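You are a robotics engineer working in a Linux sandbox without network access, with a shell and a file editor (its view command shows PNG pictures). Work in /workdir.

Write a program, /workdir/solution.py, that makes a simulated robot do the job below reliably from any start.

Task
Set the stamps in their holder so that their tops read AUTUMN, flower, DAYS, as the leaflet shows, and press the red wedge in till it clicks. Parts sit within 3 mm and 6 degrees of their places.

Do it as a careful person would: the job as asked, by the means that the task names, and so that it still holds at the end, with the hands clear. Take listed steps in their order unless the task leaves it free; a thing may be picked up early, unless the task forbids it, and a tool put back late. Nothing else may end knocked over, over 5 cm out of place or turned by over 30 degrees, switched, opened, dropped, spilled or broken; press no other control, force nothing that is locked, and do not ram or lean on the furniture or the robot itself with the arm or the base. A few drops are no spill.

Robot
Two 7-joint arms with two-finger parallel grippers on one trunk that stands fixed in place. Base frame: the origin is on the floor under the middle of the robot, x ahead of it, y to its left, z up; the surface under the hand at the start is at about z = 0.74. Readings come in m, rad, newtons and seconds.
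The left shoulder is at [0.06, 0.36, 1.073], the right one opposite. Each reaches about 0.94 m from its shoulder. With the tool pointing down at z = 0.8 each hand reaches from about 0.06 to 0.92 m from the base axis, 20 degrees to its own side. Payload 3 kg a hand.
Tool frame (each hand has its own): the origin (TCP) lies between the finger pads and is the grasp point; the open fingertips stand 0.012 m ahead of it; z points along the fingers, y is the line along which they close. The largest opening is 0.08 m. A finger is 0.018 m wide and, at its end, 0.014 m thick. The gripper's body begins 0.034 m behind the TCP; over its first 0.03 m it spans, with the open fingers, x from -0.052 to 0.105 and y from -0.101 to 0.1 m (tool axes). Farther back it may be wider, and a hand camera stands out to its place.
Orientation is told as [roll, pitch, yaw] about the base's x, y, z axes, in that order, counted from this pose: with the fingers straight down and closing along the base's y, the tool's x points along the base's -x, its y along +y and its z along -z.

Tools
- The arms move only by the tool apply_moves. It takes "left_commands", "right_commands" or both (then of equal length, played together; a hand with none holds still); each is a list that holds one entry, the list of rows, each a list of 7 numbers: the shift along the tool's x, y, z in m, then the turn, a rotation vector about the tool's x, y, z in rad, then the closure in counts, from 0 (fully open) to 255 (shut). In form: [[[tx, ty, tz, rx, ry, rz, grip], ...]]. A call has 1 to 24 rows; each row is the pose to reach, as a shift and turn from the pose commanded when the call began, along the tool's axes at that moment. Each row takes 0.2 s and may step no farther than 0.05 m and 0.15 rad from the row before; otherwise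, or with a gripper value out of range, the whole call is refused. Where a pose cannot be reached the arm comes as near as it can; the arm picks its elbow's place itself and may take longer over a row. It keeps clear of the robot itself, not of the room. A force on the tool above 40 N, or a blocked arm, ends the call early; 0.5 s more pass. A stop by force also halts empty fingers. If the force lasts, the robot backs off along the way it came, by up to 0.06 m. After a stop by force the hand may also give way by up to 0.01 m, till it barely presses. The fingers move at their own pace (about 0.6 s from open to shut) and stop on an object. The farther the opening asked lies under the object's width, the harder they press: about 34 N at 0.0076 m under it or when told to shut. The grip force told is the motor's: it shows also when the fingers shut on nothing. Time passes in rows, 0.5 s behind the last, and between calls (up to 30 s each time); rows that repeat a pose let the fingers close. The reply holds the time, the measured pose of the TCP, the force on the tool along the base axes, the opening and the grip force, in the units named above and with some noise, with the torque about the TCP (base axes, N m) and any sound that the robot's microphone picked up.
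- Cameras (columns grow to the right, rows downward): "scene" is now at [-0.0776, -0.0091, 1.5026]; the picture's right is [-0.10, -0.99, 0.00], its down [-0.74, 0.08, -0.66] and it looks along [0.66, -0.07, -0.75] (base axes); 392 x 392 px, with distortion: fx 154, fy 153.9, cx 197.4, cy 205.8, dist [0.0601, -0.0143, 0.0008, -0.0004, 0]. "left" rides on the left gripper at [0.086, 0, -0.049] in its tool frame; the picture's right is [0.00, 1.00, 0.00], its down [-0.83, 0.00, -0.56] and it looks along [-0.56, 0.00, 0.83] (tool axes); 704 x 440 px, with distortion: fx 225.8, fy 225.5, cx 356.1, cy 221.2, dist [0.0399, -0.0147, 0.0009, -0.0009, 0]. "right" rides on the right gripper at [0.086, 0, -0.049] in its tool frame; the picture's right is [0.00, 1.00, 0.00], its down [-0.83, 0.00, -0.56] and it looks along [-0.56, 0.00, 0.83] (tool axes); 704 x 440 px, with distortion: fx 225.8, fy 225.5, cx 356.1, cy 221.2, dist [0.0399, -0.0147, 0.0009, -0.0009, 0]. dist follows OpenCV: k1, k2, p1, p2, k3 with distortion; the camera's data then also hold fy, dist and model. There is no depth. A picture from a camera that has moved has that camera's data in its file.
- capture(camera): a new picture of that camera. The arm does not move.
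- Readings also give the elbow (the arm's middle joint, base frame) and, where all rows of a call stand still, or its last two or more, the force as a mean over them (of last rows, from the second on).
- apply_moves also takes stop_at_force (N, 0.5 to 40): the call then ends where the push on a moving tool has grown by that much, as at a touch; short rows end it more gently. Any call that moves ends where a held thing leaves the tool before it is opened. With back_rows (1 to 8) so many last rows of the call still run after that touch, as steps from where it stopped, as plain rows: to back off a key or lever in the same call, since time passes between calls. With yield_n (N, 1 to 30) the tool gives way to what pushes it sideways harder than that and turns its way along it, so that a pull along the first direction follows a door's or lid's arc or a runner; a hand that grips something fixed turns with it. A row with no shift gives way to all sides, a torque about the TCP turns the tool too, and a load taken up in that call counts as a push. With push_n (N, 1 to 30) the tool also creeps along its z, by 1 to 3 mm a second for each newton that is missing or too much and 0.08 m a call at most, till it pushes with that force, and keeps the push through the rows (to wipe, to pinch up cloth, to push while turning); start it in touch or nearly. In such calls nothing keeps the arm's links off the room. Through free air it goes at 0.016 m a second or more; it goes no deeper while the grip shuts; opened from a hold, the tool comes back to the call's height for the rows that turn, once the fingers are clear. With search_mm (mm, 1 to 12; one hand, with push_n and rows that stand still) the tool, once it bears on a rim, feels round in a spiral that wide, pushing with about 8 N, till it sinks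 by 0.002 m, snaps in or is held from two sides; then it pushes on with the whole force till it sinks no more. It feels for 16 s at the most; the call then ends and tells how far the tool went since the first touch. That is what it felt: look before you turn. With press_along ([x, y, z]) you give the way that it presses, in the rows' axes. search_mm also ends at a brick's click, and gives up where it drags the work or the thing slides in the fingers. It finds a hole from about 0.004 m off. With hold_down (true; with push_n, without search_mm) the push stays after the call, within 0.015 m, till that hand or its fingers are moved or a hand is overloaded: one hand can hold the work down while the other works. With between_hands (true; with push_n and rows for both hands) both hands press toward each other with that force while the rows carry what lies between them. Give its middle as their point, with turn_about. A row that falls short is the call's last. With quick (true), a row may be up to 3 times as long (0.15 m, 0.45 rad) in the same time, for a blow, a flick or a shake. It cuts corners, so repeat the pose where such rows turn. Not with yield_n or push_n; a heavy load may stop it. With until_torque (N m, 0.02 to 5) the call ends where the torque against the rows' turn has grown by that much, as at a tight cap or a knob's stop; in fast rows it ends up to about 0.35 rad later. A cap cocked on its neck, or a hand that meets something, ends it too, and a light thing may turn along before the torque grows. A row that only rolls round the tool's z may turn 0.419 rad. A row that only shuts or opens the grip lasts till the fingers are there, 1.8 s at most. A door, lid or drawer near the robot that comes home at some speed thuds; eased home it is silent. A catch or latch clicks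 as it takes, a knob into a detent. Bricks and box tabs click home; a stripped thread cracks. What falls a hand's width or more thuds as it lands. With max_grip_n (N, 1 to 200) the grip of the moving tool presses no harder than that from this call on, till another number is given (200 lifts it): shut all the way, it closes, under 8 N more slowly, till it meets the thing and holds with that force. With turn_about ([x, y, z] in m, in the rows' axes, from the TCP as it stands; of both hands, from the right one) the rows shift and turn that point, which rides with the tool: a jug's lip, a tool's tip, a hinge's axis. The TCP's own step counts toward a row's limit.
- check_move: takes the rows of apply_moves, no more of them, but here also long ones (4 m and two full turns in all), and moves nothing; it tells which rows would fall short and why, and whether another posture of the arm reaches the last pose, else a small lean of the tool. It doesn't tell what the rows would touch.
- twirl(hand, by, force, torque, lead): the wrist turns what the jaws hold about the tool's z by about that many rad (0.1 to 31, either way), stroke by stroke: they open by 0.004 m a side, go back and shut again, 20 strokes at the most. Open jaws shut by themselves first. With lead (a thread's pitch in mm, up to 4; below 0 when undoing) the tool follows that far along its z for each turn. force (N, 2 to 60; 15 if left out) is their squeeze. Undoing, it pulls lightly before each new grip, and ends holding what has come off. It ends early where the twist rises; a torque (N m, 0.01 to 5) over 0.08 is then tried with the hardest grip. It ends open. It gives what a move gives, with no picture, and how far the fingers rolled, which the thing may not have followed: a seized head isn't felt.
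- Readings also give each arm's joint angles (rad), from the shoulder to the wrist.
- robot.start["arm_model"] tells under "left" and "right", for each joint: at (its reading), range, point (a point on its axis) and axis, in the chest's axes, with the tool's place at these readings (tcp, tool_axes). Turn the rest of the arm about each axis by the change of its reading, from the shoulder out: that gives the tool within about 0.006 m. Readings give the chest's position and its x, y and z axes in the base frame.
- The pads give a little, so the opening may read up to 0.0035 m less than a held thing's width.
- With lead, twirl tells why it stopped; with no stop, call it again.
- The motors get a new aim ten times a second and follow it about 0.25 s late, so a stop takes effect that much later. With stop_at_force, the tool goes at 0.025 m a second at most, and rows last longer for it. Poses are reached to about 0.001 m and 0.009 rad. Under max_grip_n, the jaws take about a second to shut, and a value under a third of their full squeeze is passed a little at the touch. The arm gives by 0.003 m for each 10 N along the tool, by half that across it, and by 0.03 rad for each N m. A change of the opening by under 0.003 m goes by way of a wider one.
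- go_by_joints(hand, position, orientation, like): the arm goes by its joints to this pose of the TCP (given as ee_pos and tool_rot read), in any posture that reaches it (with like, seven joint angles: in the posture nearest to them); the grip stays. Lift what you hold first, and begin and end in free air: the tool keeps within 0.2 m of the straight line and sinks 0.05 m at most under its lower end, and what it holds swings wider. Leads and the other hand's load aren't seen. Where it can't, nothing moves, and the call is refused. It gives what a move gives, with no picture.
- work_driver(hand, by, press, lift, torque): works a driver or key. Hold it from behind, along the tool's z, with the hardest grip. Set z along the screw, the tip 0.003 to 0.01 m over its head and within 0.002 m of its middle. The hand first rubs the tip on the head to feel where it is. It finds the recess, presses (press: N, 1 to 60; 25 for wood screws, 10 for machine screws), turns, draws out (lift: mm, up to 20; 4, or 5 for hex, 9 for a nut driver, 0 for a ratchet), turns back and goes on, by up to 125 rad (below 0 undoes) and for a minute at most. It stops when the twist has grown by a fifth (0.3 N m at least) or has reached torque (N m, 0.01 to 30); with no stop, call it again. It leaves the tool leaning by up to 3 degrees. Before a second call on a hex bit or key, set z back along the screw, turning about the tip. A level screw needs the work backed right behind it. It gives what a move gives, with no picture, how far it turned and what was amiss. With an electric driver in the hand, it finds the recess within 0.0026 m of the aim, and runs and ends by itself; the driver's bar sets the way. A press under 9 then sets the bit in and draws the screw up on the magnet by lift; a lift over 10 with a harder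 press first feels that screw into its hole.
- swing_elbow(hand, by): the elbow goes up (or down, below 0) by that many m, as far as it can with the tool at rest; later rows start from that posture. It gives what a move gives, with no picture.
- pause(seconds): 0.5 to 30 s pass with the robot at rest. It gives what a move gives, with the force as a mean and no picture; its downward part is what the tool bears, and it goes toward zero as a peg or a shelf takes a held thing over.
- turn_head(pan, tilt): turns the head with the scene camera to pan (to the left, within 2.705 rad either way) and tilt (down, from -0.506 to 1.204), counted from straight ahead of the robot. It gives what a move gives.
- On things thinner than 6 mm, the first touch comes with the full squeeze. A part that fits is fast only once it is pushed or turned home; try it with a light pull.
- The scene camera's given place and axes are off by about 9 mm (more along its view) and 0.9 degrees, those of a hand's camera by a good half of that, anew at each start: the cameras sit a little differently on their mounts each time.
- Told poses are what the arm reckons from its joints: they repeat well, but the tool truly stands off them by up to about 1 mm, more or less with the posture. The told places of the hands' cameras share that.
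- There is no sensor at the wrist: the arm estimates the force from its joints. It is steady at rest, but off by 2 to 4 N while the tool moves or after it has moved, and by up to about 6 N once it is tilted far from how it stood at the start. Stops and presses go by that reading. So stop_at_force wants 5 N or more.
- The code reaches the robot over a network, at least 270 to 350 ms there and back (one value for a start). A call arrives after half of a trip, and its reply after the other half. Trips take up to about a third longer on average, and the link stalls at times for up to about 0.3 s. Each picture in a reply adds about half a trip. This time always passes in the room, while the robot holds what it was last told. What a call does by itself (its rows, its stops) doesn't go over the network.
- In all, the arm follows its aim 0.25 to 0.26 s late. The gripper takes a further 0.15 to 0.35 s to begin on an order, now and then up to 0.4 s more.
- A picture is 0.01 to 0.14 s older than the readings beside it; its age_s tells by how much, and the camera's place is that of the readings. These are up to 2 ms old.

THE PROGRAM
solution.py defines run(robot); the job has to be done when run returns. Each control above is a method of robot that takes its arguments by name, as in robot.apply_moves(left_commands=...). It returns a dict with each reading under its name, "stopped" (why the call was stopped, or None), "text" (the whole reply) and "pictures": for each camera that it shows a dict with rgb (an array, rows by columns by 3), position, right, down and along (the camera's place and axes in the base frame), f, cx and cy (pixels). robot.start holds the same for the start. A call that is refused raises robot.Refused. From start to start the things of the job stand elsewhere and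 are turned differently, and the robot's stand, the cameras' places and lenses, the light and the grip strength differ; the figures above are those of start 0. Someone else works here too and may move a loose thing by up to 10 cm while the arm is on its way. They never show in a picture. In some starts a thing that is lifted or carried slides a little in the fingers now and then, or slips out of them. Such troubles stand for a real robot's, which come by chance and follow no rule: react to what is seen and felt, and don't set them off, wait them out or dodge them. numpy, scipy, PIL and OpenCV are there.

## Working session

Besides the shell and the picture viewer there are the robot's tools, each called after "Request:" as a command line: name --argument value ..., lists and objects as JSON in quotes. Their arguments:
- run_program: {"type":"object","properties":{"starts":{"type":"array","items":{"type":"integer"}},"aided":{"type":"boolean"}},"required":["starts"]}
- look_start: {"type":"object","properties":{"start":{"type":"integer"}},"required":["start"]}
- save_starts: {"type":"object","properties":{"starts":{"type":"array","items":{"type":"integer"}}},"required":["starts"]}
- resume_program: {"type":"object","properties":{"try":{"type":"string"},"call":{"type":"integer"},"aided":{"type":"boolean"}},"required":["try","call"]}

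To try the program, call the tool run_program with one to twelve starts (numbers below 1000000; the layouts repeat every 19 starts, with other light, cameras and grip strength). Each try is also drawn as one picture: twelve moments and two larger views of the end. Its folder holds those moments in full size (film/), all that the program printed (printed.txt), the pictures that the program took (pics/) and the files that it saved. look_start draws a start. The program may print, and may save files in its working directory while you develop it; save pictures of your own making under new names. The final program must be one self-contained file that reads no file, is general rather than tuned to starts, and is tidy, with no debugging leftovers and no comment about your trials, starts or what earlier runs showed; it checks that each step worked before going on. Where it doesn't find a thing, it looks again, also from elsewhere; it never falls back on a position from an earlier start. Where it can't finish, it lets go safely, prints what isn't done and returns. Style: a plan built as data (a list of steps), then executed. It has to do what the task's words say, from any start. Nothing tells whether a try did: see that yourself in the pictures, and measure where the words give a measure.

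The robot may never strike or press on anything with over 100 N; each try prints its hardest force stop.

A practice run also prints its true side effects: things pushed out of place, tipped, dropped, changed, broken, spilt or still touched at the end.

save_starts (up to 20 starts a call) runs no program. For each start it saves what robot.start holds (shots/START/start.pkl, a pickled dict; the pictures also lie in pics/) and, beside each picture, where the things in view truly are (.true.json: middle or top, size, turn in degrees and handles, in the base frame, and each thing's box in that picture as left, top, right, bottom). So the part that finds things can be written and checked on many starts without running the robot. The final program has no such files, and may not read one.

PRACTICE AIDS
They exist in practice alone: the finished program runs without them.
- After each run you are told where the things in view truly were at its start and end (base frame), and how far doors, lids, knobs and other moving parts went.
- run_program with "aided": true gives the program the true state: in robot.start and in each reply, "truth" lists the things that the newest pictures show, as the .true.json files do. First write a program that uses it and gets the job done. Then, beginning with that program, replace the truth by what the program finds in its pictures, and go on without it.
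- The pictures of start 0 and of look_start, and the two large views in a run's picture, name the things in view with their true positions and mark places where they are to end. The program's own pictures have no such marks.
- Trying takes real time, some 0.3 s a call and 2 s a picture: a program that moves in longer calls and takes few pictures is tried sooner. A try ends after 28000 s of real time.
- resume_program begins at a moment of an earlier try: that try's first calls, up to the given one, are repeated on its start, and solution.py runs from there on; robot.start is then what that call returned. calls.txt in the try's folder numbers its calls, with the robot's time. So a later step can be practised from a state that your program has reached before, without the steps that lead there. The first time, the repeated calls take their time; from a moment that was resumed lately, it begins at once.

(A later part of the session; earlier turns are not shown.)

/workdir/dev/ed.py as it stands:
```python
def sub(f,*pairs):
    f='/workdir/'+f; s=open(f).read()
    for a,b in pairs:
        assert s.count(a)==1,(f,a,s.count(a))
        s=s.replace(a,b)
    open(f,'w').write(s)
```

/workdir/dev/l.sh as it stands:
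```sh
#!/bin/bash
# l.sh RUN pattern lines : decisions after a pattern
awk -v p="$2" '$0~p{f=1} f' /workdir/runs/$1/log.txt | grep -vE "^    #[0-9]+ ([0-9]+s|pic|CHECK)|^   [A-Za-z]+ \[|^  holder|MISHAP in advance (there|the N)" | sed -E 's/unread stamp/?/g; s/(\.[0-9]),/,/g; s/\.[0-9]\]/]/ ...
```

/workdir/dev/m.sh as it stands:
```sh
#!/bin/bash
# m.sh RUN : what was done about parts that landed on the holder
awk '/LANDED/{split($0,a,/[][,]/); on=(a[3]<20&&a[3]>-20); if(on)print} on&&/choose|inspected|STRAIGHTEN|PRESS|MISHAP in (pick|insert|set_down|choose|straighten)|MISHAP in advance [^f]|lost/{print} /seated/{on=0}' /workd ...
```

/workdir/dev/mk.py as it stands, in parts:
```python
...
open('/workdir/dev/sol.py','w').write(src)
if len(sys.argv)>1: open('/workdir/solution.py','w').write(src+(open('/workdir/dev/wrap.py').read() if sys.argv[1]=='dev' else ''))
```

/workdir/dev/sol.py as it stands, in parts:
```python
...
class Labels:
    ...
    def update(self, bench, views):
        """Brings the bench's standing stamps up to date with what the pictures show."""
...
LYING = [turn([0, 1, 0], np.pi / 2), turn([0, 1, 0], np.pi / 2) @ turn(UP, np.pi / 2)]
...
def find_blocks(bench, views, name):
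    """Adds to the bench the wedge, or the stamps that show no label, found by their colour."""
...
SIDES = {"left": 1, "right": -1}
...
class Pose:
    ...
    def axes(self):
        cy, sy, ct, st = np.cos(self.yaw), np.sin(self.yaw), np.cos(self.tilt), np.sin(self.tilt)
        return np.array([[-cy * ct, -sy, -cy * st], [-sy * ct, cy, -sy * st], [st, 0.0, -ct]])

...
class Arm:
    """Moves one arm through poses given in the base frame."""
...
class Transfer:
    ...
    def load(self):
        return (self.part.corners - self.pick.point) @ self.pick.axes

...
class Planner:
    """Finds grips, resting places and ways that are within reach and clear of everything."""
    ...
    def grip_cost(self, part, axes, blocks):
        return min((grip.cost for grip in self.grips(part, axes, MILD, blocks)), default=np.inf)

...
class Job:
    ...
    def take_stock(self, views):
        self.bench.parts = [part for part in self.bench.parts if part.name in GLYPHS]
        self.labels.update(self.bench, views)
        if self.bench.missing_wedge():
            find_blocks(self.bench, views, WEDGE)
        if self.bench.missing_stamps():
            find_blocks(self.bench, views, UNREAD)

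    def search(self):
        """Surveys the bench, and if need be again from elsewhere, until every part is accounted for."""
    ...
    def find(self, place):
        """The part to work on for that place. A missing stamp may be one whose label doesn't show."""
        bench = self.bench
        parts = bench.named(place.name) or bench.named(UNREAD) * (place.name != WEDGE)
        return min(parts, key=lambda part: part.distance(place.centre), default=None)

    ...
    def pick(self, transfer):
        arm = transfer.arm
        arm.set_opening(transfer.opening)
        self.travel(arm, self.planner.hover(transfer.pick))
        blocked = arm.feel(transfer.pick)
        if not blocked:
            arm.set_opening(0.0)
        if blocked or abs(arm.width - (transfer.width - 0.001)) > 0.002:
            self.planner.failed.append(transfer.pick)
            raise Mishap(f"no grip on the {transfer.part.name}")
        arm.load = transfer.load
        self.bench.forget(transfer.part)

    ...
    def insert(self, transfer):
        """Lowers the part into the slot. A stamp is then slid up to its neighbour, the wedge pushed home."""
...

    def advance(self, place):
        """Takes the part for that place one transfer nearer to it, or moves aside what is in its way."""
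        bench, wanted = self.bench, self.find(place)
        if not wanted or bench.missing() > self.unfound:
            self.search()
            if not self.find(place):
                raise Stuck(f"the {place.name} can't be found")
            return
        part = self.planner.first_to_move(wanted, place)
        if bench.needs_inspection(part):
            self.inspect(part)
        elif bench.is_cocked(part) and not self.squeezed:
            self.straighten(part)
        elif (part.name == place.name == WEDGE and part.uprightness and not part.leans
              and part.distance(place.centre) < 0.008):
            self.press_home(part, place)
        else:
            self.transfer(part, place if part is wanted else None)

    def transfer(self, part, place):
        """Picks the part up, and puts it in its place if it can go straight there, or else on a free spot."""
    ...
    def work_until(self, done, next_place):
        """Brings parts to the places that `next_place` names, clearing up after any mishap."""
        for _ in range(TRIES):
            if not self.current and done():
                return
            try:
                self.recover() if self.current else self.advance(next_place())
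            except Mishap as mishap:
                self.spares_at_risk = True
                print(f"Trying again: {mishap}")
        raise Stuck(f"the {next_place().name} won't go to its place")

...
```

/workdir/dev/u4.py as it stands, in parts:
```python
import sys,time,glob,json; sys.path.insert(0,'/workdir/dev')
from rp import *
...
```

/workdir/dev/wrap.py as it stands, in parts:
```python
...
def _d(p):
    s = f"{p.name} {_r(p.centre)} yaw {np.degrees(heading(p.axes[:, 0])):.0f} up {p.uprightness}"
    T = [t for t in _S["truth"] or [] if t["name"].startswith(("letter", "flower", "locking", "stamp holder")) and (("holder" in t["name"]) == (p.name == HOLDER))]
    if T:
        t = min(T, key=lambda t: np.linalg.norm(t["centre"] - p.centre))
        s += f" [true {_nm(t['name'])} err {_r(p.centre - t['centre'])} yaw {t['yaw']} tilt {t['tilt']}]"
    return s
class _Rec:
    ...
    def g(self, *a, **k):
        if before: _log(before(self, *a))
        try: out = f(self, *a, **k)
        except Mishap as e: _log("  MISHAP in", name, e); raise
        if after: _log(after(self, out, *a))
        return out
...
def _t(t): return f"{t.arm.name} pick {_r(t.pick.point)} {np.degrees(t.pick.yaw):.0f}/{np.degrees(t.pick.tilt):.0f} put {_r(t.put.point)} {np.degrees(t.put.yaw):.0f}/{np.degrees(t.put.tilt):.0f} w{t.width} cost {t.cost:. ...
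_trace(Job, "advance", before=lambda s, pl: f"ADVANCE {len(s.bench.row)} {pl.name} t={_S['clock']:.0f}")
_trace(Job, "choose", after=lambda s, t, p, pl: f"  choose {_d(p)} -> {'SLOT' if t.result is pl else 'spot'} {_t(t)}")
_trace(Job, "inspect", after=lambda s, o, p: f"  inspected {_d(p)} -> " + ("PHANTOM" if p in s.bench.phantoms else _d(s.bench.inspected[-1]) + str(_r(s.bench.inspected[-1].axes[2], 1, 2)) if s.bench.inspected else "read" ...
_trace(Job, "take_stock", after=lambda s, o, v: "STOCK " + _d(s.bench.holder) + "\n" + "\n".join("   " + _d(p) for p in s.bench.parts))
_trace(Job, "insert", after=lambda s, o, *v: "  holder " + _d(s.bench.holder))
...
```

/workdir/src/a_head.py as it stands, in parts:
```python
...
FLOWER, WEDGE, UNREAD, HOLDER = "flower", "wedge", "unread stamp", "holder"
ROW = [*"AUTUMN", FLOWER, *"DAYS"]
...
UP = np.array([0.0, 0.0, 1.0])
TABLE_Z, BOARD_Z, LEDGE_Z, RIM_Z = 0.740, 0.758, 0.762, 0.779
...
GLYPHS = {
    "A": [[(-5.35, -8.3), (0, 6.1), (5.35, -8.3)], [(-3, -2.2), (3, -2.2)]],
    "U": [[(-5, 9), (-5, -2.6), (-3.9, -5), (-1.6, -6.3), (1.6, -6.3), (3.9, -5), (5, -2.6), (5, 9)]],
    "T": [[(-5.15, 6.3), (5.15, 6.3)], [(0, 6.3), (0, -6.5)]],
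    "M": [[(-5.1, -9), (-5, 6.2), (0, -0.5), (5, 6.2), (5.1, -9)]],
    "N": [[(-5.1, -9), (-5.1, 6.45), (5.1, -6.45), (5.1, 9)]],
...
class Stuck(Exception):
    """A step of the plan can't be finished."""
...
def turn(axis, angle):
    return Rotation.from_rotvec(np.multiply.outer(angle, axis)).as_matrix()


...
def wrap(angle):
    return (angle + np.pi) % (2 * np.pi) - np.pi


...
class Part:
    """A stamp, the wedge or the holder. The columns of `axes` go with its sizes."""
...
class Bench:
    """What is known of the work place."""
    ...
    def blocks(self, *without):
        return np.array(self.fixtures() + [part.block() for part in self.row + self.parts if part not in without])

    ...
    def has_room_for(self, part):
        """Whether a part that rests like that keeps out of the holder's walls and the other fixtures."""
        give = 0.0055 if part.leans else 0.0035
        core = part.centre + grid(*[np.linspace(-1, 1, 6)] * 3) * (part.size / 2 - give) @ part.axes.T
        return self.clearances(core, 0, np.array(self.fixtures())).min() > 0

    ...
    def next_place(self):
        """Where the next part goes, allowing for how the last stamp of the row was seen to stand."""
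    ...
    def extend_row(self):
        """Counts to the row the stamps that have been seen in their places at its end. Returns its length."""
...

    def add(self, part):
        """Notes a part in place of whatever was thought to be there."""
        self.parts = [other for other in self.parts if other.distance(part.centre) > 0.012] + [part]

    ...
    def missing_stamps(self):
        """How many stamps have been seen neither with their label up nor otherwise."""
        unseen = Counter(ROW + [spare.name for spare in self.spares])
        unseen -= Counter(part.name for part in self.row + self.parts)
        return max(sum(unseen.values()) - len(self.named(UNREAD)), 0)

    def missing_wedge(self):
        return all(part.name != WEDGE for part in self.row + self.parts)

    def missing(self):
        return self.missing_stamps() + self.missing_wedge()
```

```bash
cd /workdir && for r in 1 18; do grep -E "choose|inspected|no grip|STRAIGHTEN|LANDED|w[0-9.]+ q4" runs/018_start$r/log.txt | grep -B4 "no grip" | sed -E 's/unread stamp/?/g; s/(\.[0-9]),/,/g; s/\.[0-9]\]/]/g; s/ q4,7=[-0-9.,]+//' | cut -c1-130 | grep -vE " n[2-9] p| n[12][0-9] p" ; echo; done | head -30; dev/m.sh 018_start1 190 34; echo; dev/m.sh 018_start18 190 22
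```

```text
  choose ? [755, -88, 776] yaw 1 up 0 [true A err [0, 0, 2] yaw -70.0 tilt 90] -> spot right pick [759, -88, 793] 181/0 put [533, 
    #742 1415s r n1 p[758, -88, 849] r[-0, 0, -179] f[-0, 0, -1] w50.2 
    #743 1418s r n12 F p[759, -88, 793] r[0, -0, -179] f[1, 0, -1] w50.2 
    #744 1421s r n1 p[759, -88, 793] r[0, -0, -179] f[1, 0, -1] w31.9 
  MISHAP in advance no grip on the ?
--
  choose ? [756, -87, 777] yaw 3 up 0 [true A err [1, 0, 3] yaw -80.0 tilt 90] -> spot right pick [756, -87, 794] 0/-10 put [549, 
    #761 1447s r n1 p[756, -87, 865] r[0, -10, 0] f[-0, 0, -1] w42.8 
    #762 1451s r n15 F p[756, -87, 794] r[-0, -10, 0] f[0, 0, 1] w42.8 
    #763 1453s r n1 p[756, -87, 793] r[-0, -10, 0] f[0, -1, 0] w31.6 
  MISHAP in advance no grip on the ?

  choose ? [813, 82, 785] yaw 77 up 1 [true U err [1, 2, 0] yaw -180.0 tilt 51] -> spot left pick [817, 81, 801] -193/10 put [579,
    #141 301s l n1 p[817, 81, 853] r[-0, 10, 167] f[0, 0, 0] w25.2 
    #142 304s l n11 F p[817, 80, 811] r[-0, 10, 167] f[0, -0, 1] w25.2 {'stopped': 'touch'}
  MISHAP in advance no grip on the ?
--
  choose ? [813, 82, 786] yaw 79 up 1 [true U err [2, 2, 1] yaw 180.0 tilt 62] -> spot left pick [809, 82, 798] -191/0 put [577, -
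    #158 331s l n1 p[809, 82, 854] r[0, 0, 169] f[-0, -0, 0] w25.2 
    #159 334s l n12 F p[809, 82, 809] r[0, 0, 169] f[-0, -0, 2] w25.2 {'stopped': 'touch'}
  MISHAP in advance no grip on the ?
--
  choose ? [812, 81, 786] yaw -107 up 0 [true U err [1, 1, 1] yaw 180.0 tilt 64] -> spot left pick [820, 79, 798] -17/-10 put [577
    #213 472s l n1 p[820, 79, 869] r[-0, -10, -17] f[-0, -0, 0] w31.9 
    #214 476s l n15 F p[820, 80, 797] r[-0, -10, -17] f[0, 0, 2] w31.9 
    #215 477s l n1 p[820, 79, 798] r[0, -10, -17] f[-1, -0, 2] w21.3 
  MISHAP in advance no grip on the ?

  LANDED [12, -1, 0] -90.0 0
  choose A [754, 65, 780] up 1 A err [-0, -0, 0] tilt 0] -> SLOT left pick [754, 64, 796] -90/0 put [756, 77, 796] -90/0 w22 c 3.9
  LANDED [-35, 0, 0] -90.0 0
  insp ? [714, 42, 770] up 0 U err [-0, 0, 1] tilt 90][0, 0.97, 0.12]
  choose ? [714, 42, 770] up 0 U err [-0, 0, 1] tilt 90] -> spot left pick [711, 41, 779] -167/0 put [536, -169, 779] -180/-7 w18 c 0.6
  insp ? [537, -169, 769] up 0 U err [-0, -0, 0] tilt 90][0, 1, -0]
  choose ? [537, -169, 769] up 0 U err [-0, -0, 0] tilt 90] -> spot left pick [524, -169, 775] -3/-30 put [533, -172, 789] -150/60 w18 c 2.6
  choose U [538, -169, 776] up 1 U err [0, -1, 0] tilt 0] -> SLOT left pick [537, -169, 792] -120/0 put [753, 22, 796] -90/0 w22 c 3.2
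  LANDED [32, -0, 0] 0.0 90
  insp ? [754, -61, 779] up 0 flower err [0, 0, -0] tilt 90][-0.78, -0.62, 0]
  choose N [754, -14, 780] up 1 N err [-0, -1, 0] tilt 0] -> spot left pick [754, -15, 796] -90/0 put [659, -19, 792] -90/0 w22 c 3.1
  insp ? [754, -61, 778] up 0 flower err [0, 0, -1] tilt 90][0.71, 0.71, -0.01]
  choose ? [754, -61, 778] up 0 flower err [0, 0, -1] tilt 90] -> spot right pick [758, -61, 792] 176/10 put [532, 74, 779] 150/55 w36 c 6.0
  choose N [658, -18, 776] up 1 N err [0, -0, 0] tilt 0] -> SLOT left pick [658, -19, 792] -90/0 put [754, -13, 796] -90/0 w22 c 3.8
  insp ? [537, 70, 767] up 0 flower err [-0, -1, 0] tilt 90][1, 0, -0]
  choose ? [537, 70, 767] up 0 flower err [-0, -1, 0] tilt 90] -> spot left pick [531, 58, 775] -117/45 put [531, -173, 789] 30/-45 w22 c 5.1
  choose flower [755, -30, 780] up 1 flower err [0, 1, 0] tilt 0] -> SLOT right pick [755, -33, 796] 90/-10 put [754, -34, 796] 90/-10 w22 c 6.6
  LANDED [23, -0, -6] -152.0 90
  insp ? [755, -88, 776] up 0 A err [0, 0, 2] tilt 90][-0.58, 0.81, -0.01]
  choose D [755, -46, 780] up 1 D err [0, 1, 0] tilt 0] -> spot right pick [755, -47, 796] 89/0 put [658, -19, 792] 60/0 w22 c 2.2
  insp ? [755, -88, 776] up 0 A err [0, 0, 2] tilt 90][-0.57, 0.82, 0.01]
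  choose ? [755, -88, 776] up 0 A err [0, 0, 2] tilt 90] -> spot right pick [759, -88, 793] 181/0 put [533, 74, 785] 150/35 w36 c 9.6
  MISHAP in advance no grip on the ?
  insp ? [756, -87, 777] up 0 A err [1, 0, 3] tilt 90][0, 0.79, 0.07]
  choose ? [756, -87, 777] up 0 A err [1, 0, 3] tilt 90] -> spot right pick [756, -87, 794] 0/-10 put [549, -169, 783] 0/27 w36 c 8.8
  MISHAP in advance no grip on the ?
  insp ? [754, -86, 776] up 0 A err [-0, 0, 2] tilt 90][-0.58, 0.82, -0.02]
  choose ? [754, -86, 776] up 0 A err [-0, 0, 2] tilt 90] -> spot right pick [758, -86, 791] 180/20 put [534, 73, 783] 150/55 w36 c 8.3
  choose D [659, -18, 776] up 1 D err [0, 1, 0] tilt 0] -> SLOT right pick [659, -19, 792] 60/0 put [755, -47, 796] 90/0 w22 c 3.2
  insp ? [546, 64, 767] up 0 A err [-1, -1, 0] tilt 90][1, 0, -0]
  choose ? [546, 64, 767] up 0 A err [-1, -1, 0] tilt 90] -> spot left pick [539, 53, 776] -119/40 put [532, -172, 790] 30/-45 w22 c 4.8
  choose A [536, -170, 776] up 1 A err [-0, -0, 0] tilt 0] -> spot left pick [536, -170, 792] -60/0 put [639, -48, 792] -150/0 w18 c 0.3
  choose A [640, -47, 776] up 1 A err [0, 0, 0] tilt 0] -> SLOT right pick [641, -48, 792] 120/0 put [755, -65, 796] 90/0 w22 c 2.9
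  LANDED [3, 0, 0] -89.0 0

  LANDED [4, -5, 7] -90.0 24
  insp ? [802, 123, 787] up 1 A err [1, -0, 0] tilt 24][-0.02, 0.45, 0.89]
  STRAIGHTEN
  choose A [806, 123, 780] up 1 A err [1, 0, 0] tilt 0] -> SLOT left pick [806, 122, 796] -90/0 put [806, 127, 796] -90/0 w22 c 5.9
  LANDED [30, 6, 5] -180.0 51
  insp ? [813, 82, 785] up 1 U err [1, 2, 0] tilt 51][0.29, 0.73, 0.61]
  choose ? [813, 82, 785] up 1 U err [1, 2, 0] tilt 51] -> spot left pick [817, 81, 801] -193/10 put [579, -153, 790] -150/59 w18 c 3.6
  MISHAP in advance no grip on the ?
  insp ? [813, 82, 786] up 1 U err [2, 2, 1] tilt 62][0, 0, 0.52]
  choose ? [813, 82, 786] up 1 U err [2, 2, 1] tilt 62] -> spot left pick [809, 82, 798] -191/0 put [577, -154, 780] -150/56 w18 c 5.8
  MISHAP in advance no grip on the ?
  insp ? [812, 78, 784] up 1 U err [1, -1, -0] tilt 64][-0.16, 0.74, 0.65]
  MISHAP in choose there is no safe way to move the ?
  MISHAP in advance there is no safe way to move the ?
  insp ? [812, 81, 786] up 0 U err [1, 1, 1] tilt 64][-0.31, 0.86, -0.41]
  choose ? [812, 81, 786] up 0 U err [1, 1, 1] tilt 64] -> spot left pick [820, 79, 798] -17/-10 put [577, -154, 779] -150/16 w18 c 2.9
  MISHAP in advance no grip on the ?
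  insp ? [811, 80, 788] up 0 U err [0, -0, 2] tilt 69][1, 0, -0]
  choose ? [811, 80, 788] up 0 U err [0, -0, 2] tilt 69] -> spot left pick [815, 79, 800] -17/-20 put [591, -148, 779] 0/-20 w22 c 3.8
  choose U [764, -205, 776] up 1 U err [-0, 0, 0] tilt 0] -> spot right pick [764, -205, 792] -8/0 put [668, 31, 792] 120/0 w18 c 0.7
  choose U [669, 31, 776] up 1 U err [0, 0, 0] tilt 0] -> SLOT left pick [668, 31, 792] -150/0 put [805, 110, 796] -90/0 w22 c 4.6
  LANDED [-35, -1, 0] -90.0 0
```

```bash
cd /workdir && dev/l.sh 018_start7 "ADVANCE 3 U t=1071" 30 200 | grep -v "^STOCK" | tail -16; python3 - <<'E'
import pickle,numpy as np
rec=pickle.load(open('/workdir/runs/018_start7/rec.pkl','rb')); seen=set()
for n,(m,kw,rep) in enumerate(rec):
    for t in rep.get('truth') or []:
        if t['name'] in('letter u stamp','letter t stamp') and n>300:
            k=(t['name'][7],tuple(np.round(t['centre'],3).tolist()),t['tilt'])
            if k not in seen and t['centre'][2]<.82: seen.add(k); print(n,round(rep.get('clock',0)),*k,end='; ')
E
```

```text
A 3 U t=1071
  inspected ? [540, -132, 769] yaw 150 up 0 [true U err [-2, 0, 0] yaw -31.0 tilt 90] -> ? [542, -133, 769] yaw 145 up 0 [true U err [-0, -0, 0] yaw -31.0 tilt 90][-0, 1, 0]
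A 3 U t=1082
  choose ? [542, -133, 769] yaw 145 up 0 [true U err [-0, -0, 0] yaw -31.0 tilt 90] -> spot right pick [549, -122, 775] 55/45 put [582, -106, 790] 120/-40 w0.018 c 4.2
  choose ? [542, -133, 769] yaw 145 up 0 [true U err [-0, -0, 0] yaw -31.0 tilt 90] -> spot right pick [549, -122, 775] 55/45 put [582, -106, 790] 120/-40 w0.018 c 4.0
A 3 U t=1112
  choose U [580, -102, 776] yaw 30 up 1 [true U err [0, -0, 0] yaw 30.0 tilt 0] -> SLOT left pick [581, -102, 792] 30/0 put [754, 122, 796] -89/0 w0.022 c 4.5
  choose U [579, -101, 776] yaw 30 up 1 [true U err [-0, 0, 0] yaw 30.0 tilt 0] -> SLOT left pick [580, -101, 792] 30/0 put [754, 122, 796] -89/0 w0.022 c 3.8
  lost U [753, 123, 780] yaw -89 up 1 [true U err [-0, -13, 0] yaw -91.0 tilt 0]
A 3 U t=1145
   ? [751, 0, 778] yaw 179 up 0 [true R err [61, 70, 2] yaw -81.0 tilt 0]
A 3 U t=1194
  inspected ? [751, 0, 778] yaw 179 up 0 [true R err [61, 70, 2] yaw -81.0 tilt 0] -> PHANTOM
A 3 U t=1234
END real 1823 cpu 506
301 597 t (0.754, 0.142, 0.78) 0; 301 597 u (0.754, 0.16, 0.78) 0; 301 597 u (0.542, -0.042, 0.767) 90; 318 627 u (0.541, -0.042, 0.767) 90; 322 639 u (0.536, 0.109, 0.809) 0; 323 642 u (0.536, 0.109, 0.776) 0; 337 663 u (0.536, 0.108, 0.776) 0; 339 667 t (0.755, 0.142, 0.78) 0; 339 667 u (0.755, 0.16, 0.78) 0; 339 667 u (0.762, 0.145, 0.816) 0; 395 801 u (0.763, 0.145, 0.816) 1; 399 807 t (0.755, 0.115, 0.78) 0; 399 807 u (0.786, 0.126, 0.771) 90; 400 0 u (0.784, 0.128, 0.769) 90; 414 833 t (0.754, 0.116, 0.781) 1; 414 833 u (0.754, 0.16, 0.78) 1; 417 840 t (0.538, 0.107, 0.776) 1; 418 842 t (0.538, 0.107, 0.776) 0; 493 1010 u (0.784, 0.129, 0.769) 89; 496 1018 u (0.542, -0.133, 0.769) 90; 539 1097 u (0.543, -0.133, 0.769) 90; 542 1106 u (0.58, -0.101, 0.803) 5; 543 1109 u (0.579, -0.101, 0.776) 4;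 544 1110 u (0.58, -0.102, 0.776) 0; 557 1130 u (0.58, -0.102, 0.776) 1; 561 1140 u (0.754, 0.117, 0.78) 1; 562 1142 u (0.754, 0.136, 0.782) 1; 563 1144 u (0.754, 0.137, 0.78) 0; 
```

```bash
cd /workdir && cat > /tmp/e.py <<'E'
import sys; sys.path.insert(0,'/workdir/dev')
from ed import sub
sub('src/a_head.py',
("""    def add(self, part):
""","""    def reopen_row(self):
        \"\"\"Counts the stamps of a row that isn't locked yet as loose parts again.\"\"\"
        if len(self.row) <= len(ROW):
            self.row, self.parts = [], self.row + self.parts

    def add(self, part):
"""))
sub('src/e_job.py',
("""        self.bench.parts = [part for part in self.bench.parts if part.name in GLYPHS]
        self.labels.update(self.bench, views)
        if self.bench.missing_wedge():
            find_blocks(self.bench, views, WEDGE)
        if self.bench.missing_stamps():
            find_blocks(self.bench, views, UNREAD)
""","""        \"\"\"Finds all the parts anew, those in the row too.\"\"\"
        bench = self.bench
        bench.reopen_row()
        bench.parts = [part for part in bench.parts if part.name in GLYPHS]
        self.labels.update(bench, views)
        bench.extend_row()
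        if bench.missing_wedge():
            find_blocks(bench, views, WEDGE)
        if bench.missing_stamps():
            find_blocks(bench, views, UNREAD)
"""),
("""        if blocked or abs(arm.width - (transfer.width - 0.001)) > 0.002:
""","""        held = arm.width + 0.001
        if blocked or abs(held - transfer.width) > (0.005 if transfer.part.name == UNREAD else 0.002):
"""),
("""        arm.load = transfer.load
""","""        arm.load, transfer.width = transfer.load, held
"""),
("""    def advance(self, place):
        \"\"\"Takes the part for that place one transfer nearer to it, or moves aside what is in its way.\"\"\"
        bench, wanted = self.bench, self.find(place)
        if not wanted or bench.missing() > self.unfound:
            self.search()
            if not self.find(place):
                raise Stuck(f"the {place.name} can't be found")
            return
""","""    def advance(self, next_place):
        \"\"\"Does one thing toward filling the next place: a search, a closer look or a transfer.\"\"\"
        bench, place = self.bench, next_place()
        wanted = self.find(place)
        if not wanted or bench.missing() > self.unfound:
            self.search()
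            if not self.find(next_place()):
                raise Stuck(f"the {next_place().name} can't be found")
            return
"""),
("self.advance(next_place())","self.advance(next_place)"))
sub('dev/wrap.py',('{pl.name} t=','{pl().name} t='),('"STOCK " + _d(s.bench.holder)','"STOCK " + _d(s.bench.holder) + f" row {len(s.bench.row)}"'))
E
python3 /tmp/e.py; python3 dev/mk.py; cat > dev/z8.py <<'E'
# can a lying part behind the holder be gripped?  rows: distance behind; columns: yaw 0..165
from u4 import *
import sol
def row(hx,hy,name,ax,x,y):
    b=Bench(Part(HOLDER,np.r_[hx,hy,.7685],turn(UP,-np.pi/2))); b.row=[b.place(i) for i in range(11 if name==WEDGE else 6)]
    P=Planner(b,[Arm(Fake,k) for k in SIDES]); o=''
    for yaw in range(0,180,15):
        p=Part(name,b.holder.centre+b.holder.axes@[x,y,0],turn(UP,np.radians(yaw))@ax); p.centre[2]=BOARD_Z+p.half_height
        if not b.has_room_for(p): o+=' '; continue
        c=P.grip_cost(p,[0,1,2],b.blocks()) if not hasattr(P,'any_grips') else min([g.cost for g in P.any_grips(p,b.blocks())],default=np.inf)
        o+='X' if np.isinf(c) else '.' if c<10 else 'o' if c<20 else 'O'
    return o
for hx,hy in eval(sys.argv[1]):
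    for y in (.035,.05,.065,.08):
        print(hx,hy,y,*['|'+row(hx,hy,n,LYING[0],x,y) for n,x in ((UNREAD,0),(WEDGE,.08))],flush=True)
E
(python3 dev/z8.py "[(.805,.03),(.755,-.02)]" > /tmp/a.txt &) ; python3 dev/z8.py "[(.805,-.07),(.705,.03)]"; sleep 15; cat /tmp/a.txt
```

```text
0.805 -0.07 0.035 |.ooXX..oXXX. |.ooXXXoOXXX.
0.805 -0.07 0.05 |.oooX..oooX. |.oooX..ooXo.
0.805 -0.07 0.065 |.oooXX.oooXo |.oooXX.ooXX.
0.805 -0.07 0.08 |.ooOXXoXXXXX |ooXXXXooXXXX
0.705 0.03 0.035 |...oX...Xo.. |..oXXX..XXo.
0.705 0.03 0.05 |............ |............
0.705 0.03 0.065 |............ |...o.....o..
0.705 0.03 0.08 |...o.....X.. |...Xo...oX..
0.805 0.03 0.035 |oOXXXooXXXX. |OXXXXXXXXXXX
0.805 0.03 0.05 |oOXXX.oXXXX. |oXXXXooXXXXo
0.805 0.03 0.065 |oXXXXX.XXXXo |oXXXXXoXXXXX
0.805 0.03 0.08 |oXXXXXXXXXXX |XXXXXXXXXXXX
0.755 -0.02 0.035 |...XX...XX.. |..oXXX.oXXX.
0.755 -0.02 0.05 |............ |............
0.755 -0.02 0.065 |....o.....o. |...oo...oo..
0.755 -0.02 0.08 |...oXo...XX. |..oXoo..oXo.
```

```bash
cd /workdir && wc -l src/*.py dev/mk.py dev/drops.py dev/wrap.py && ls runs | tail -5 && cat dev/mk.py
```

```text
  297 src/a_head.py
  429 src/b_vision.py
  229 src/c_arm.py
  296 src/d_plan.py
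  413 src/e_job.py
    4 dev/mk.py
   22 dev/drops.py
   65 dev/wrap.py
 1755 total
017_start16
018_start1
018_start18
018_start3
018_start7
import glob,sys
src=''.join(open(f).read() for f in sorted(glob.glob('/workdir/src/*.py')))
open('/workdir/dev/sol.py','w').write(src)
if len(sys.argv)>1: open('/workdir/solution.py','w').write(src+(open('/workdir/dev/wrap.py').read() if sys.argv[1]=='dev' else ''))
```

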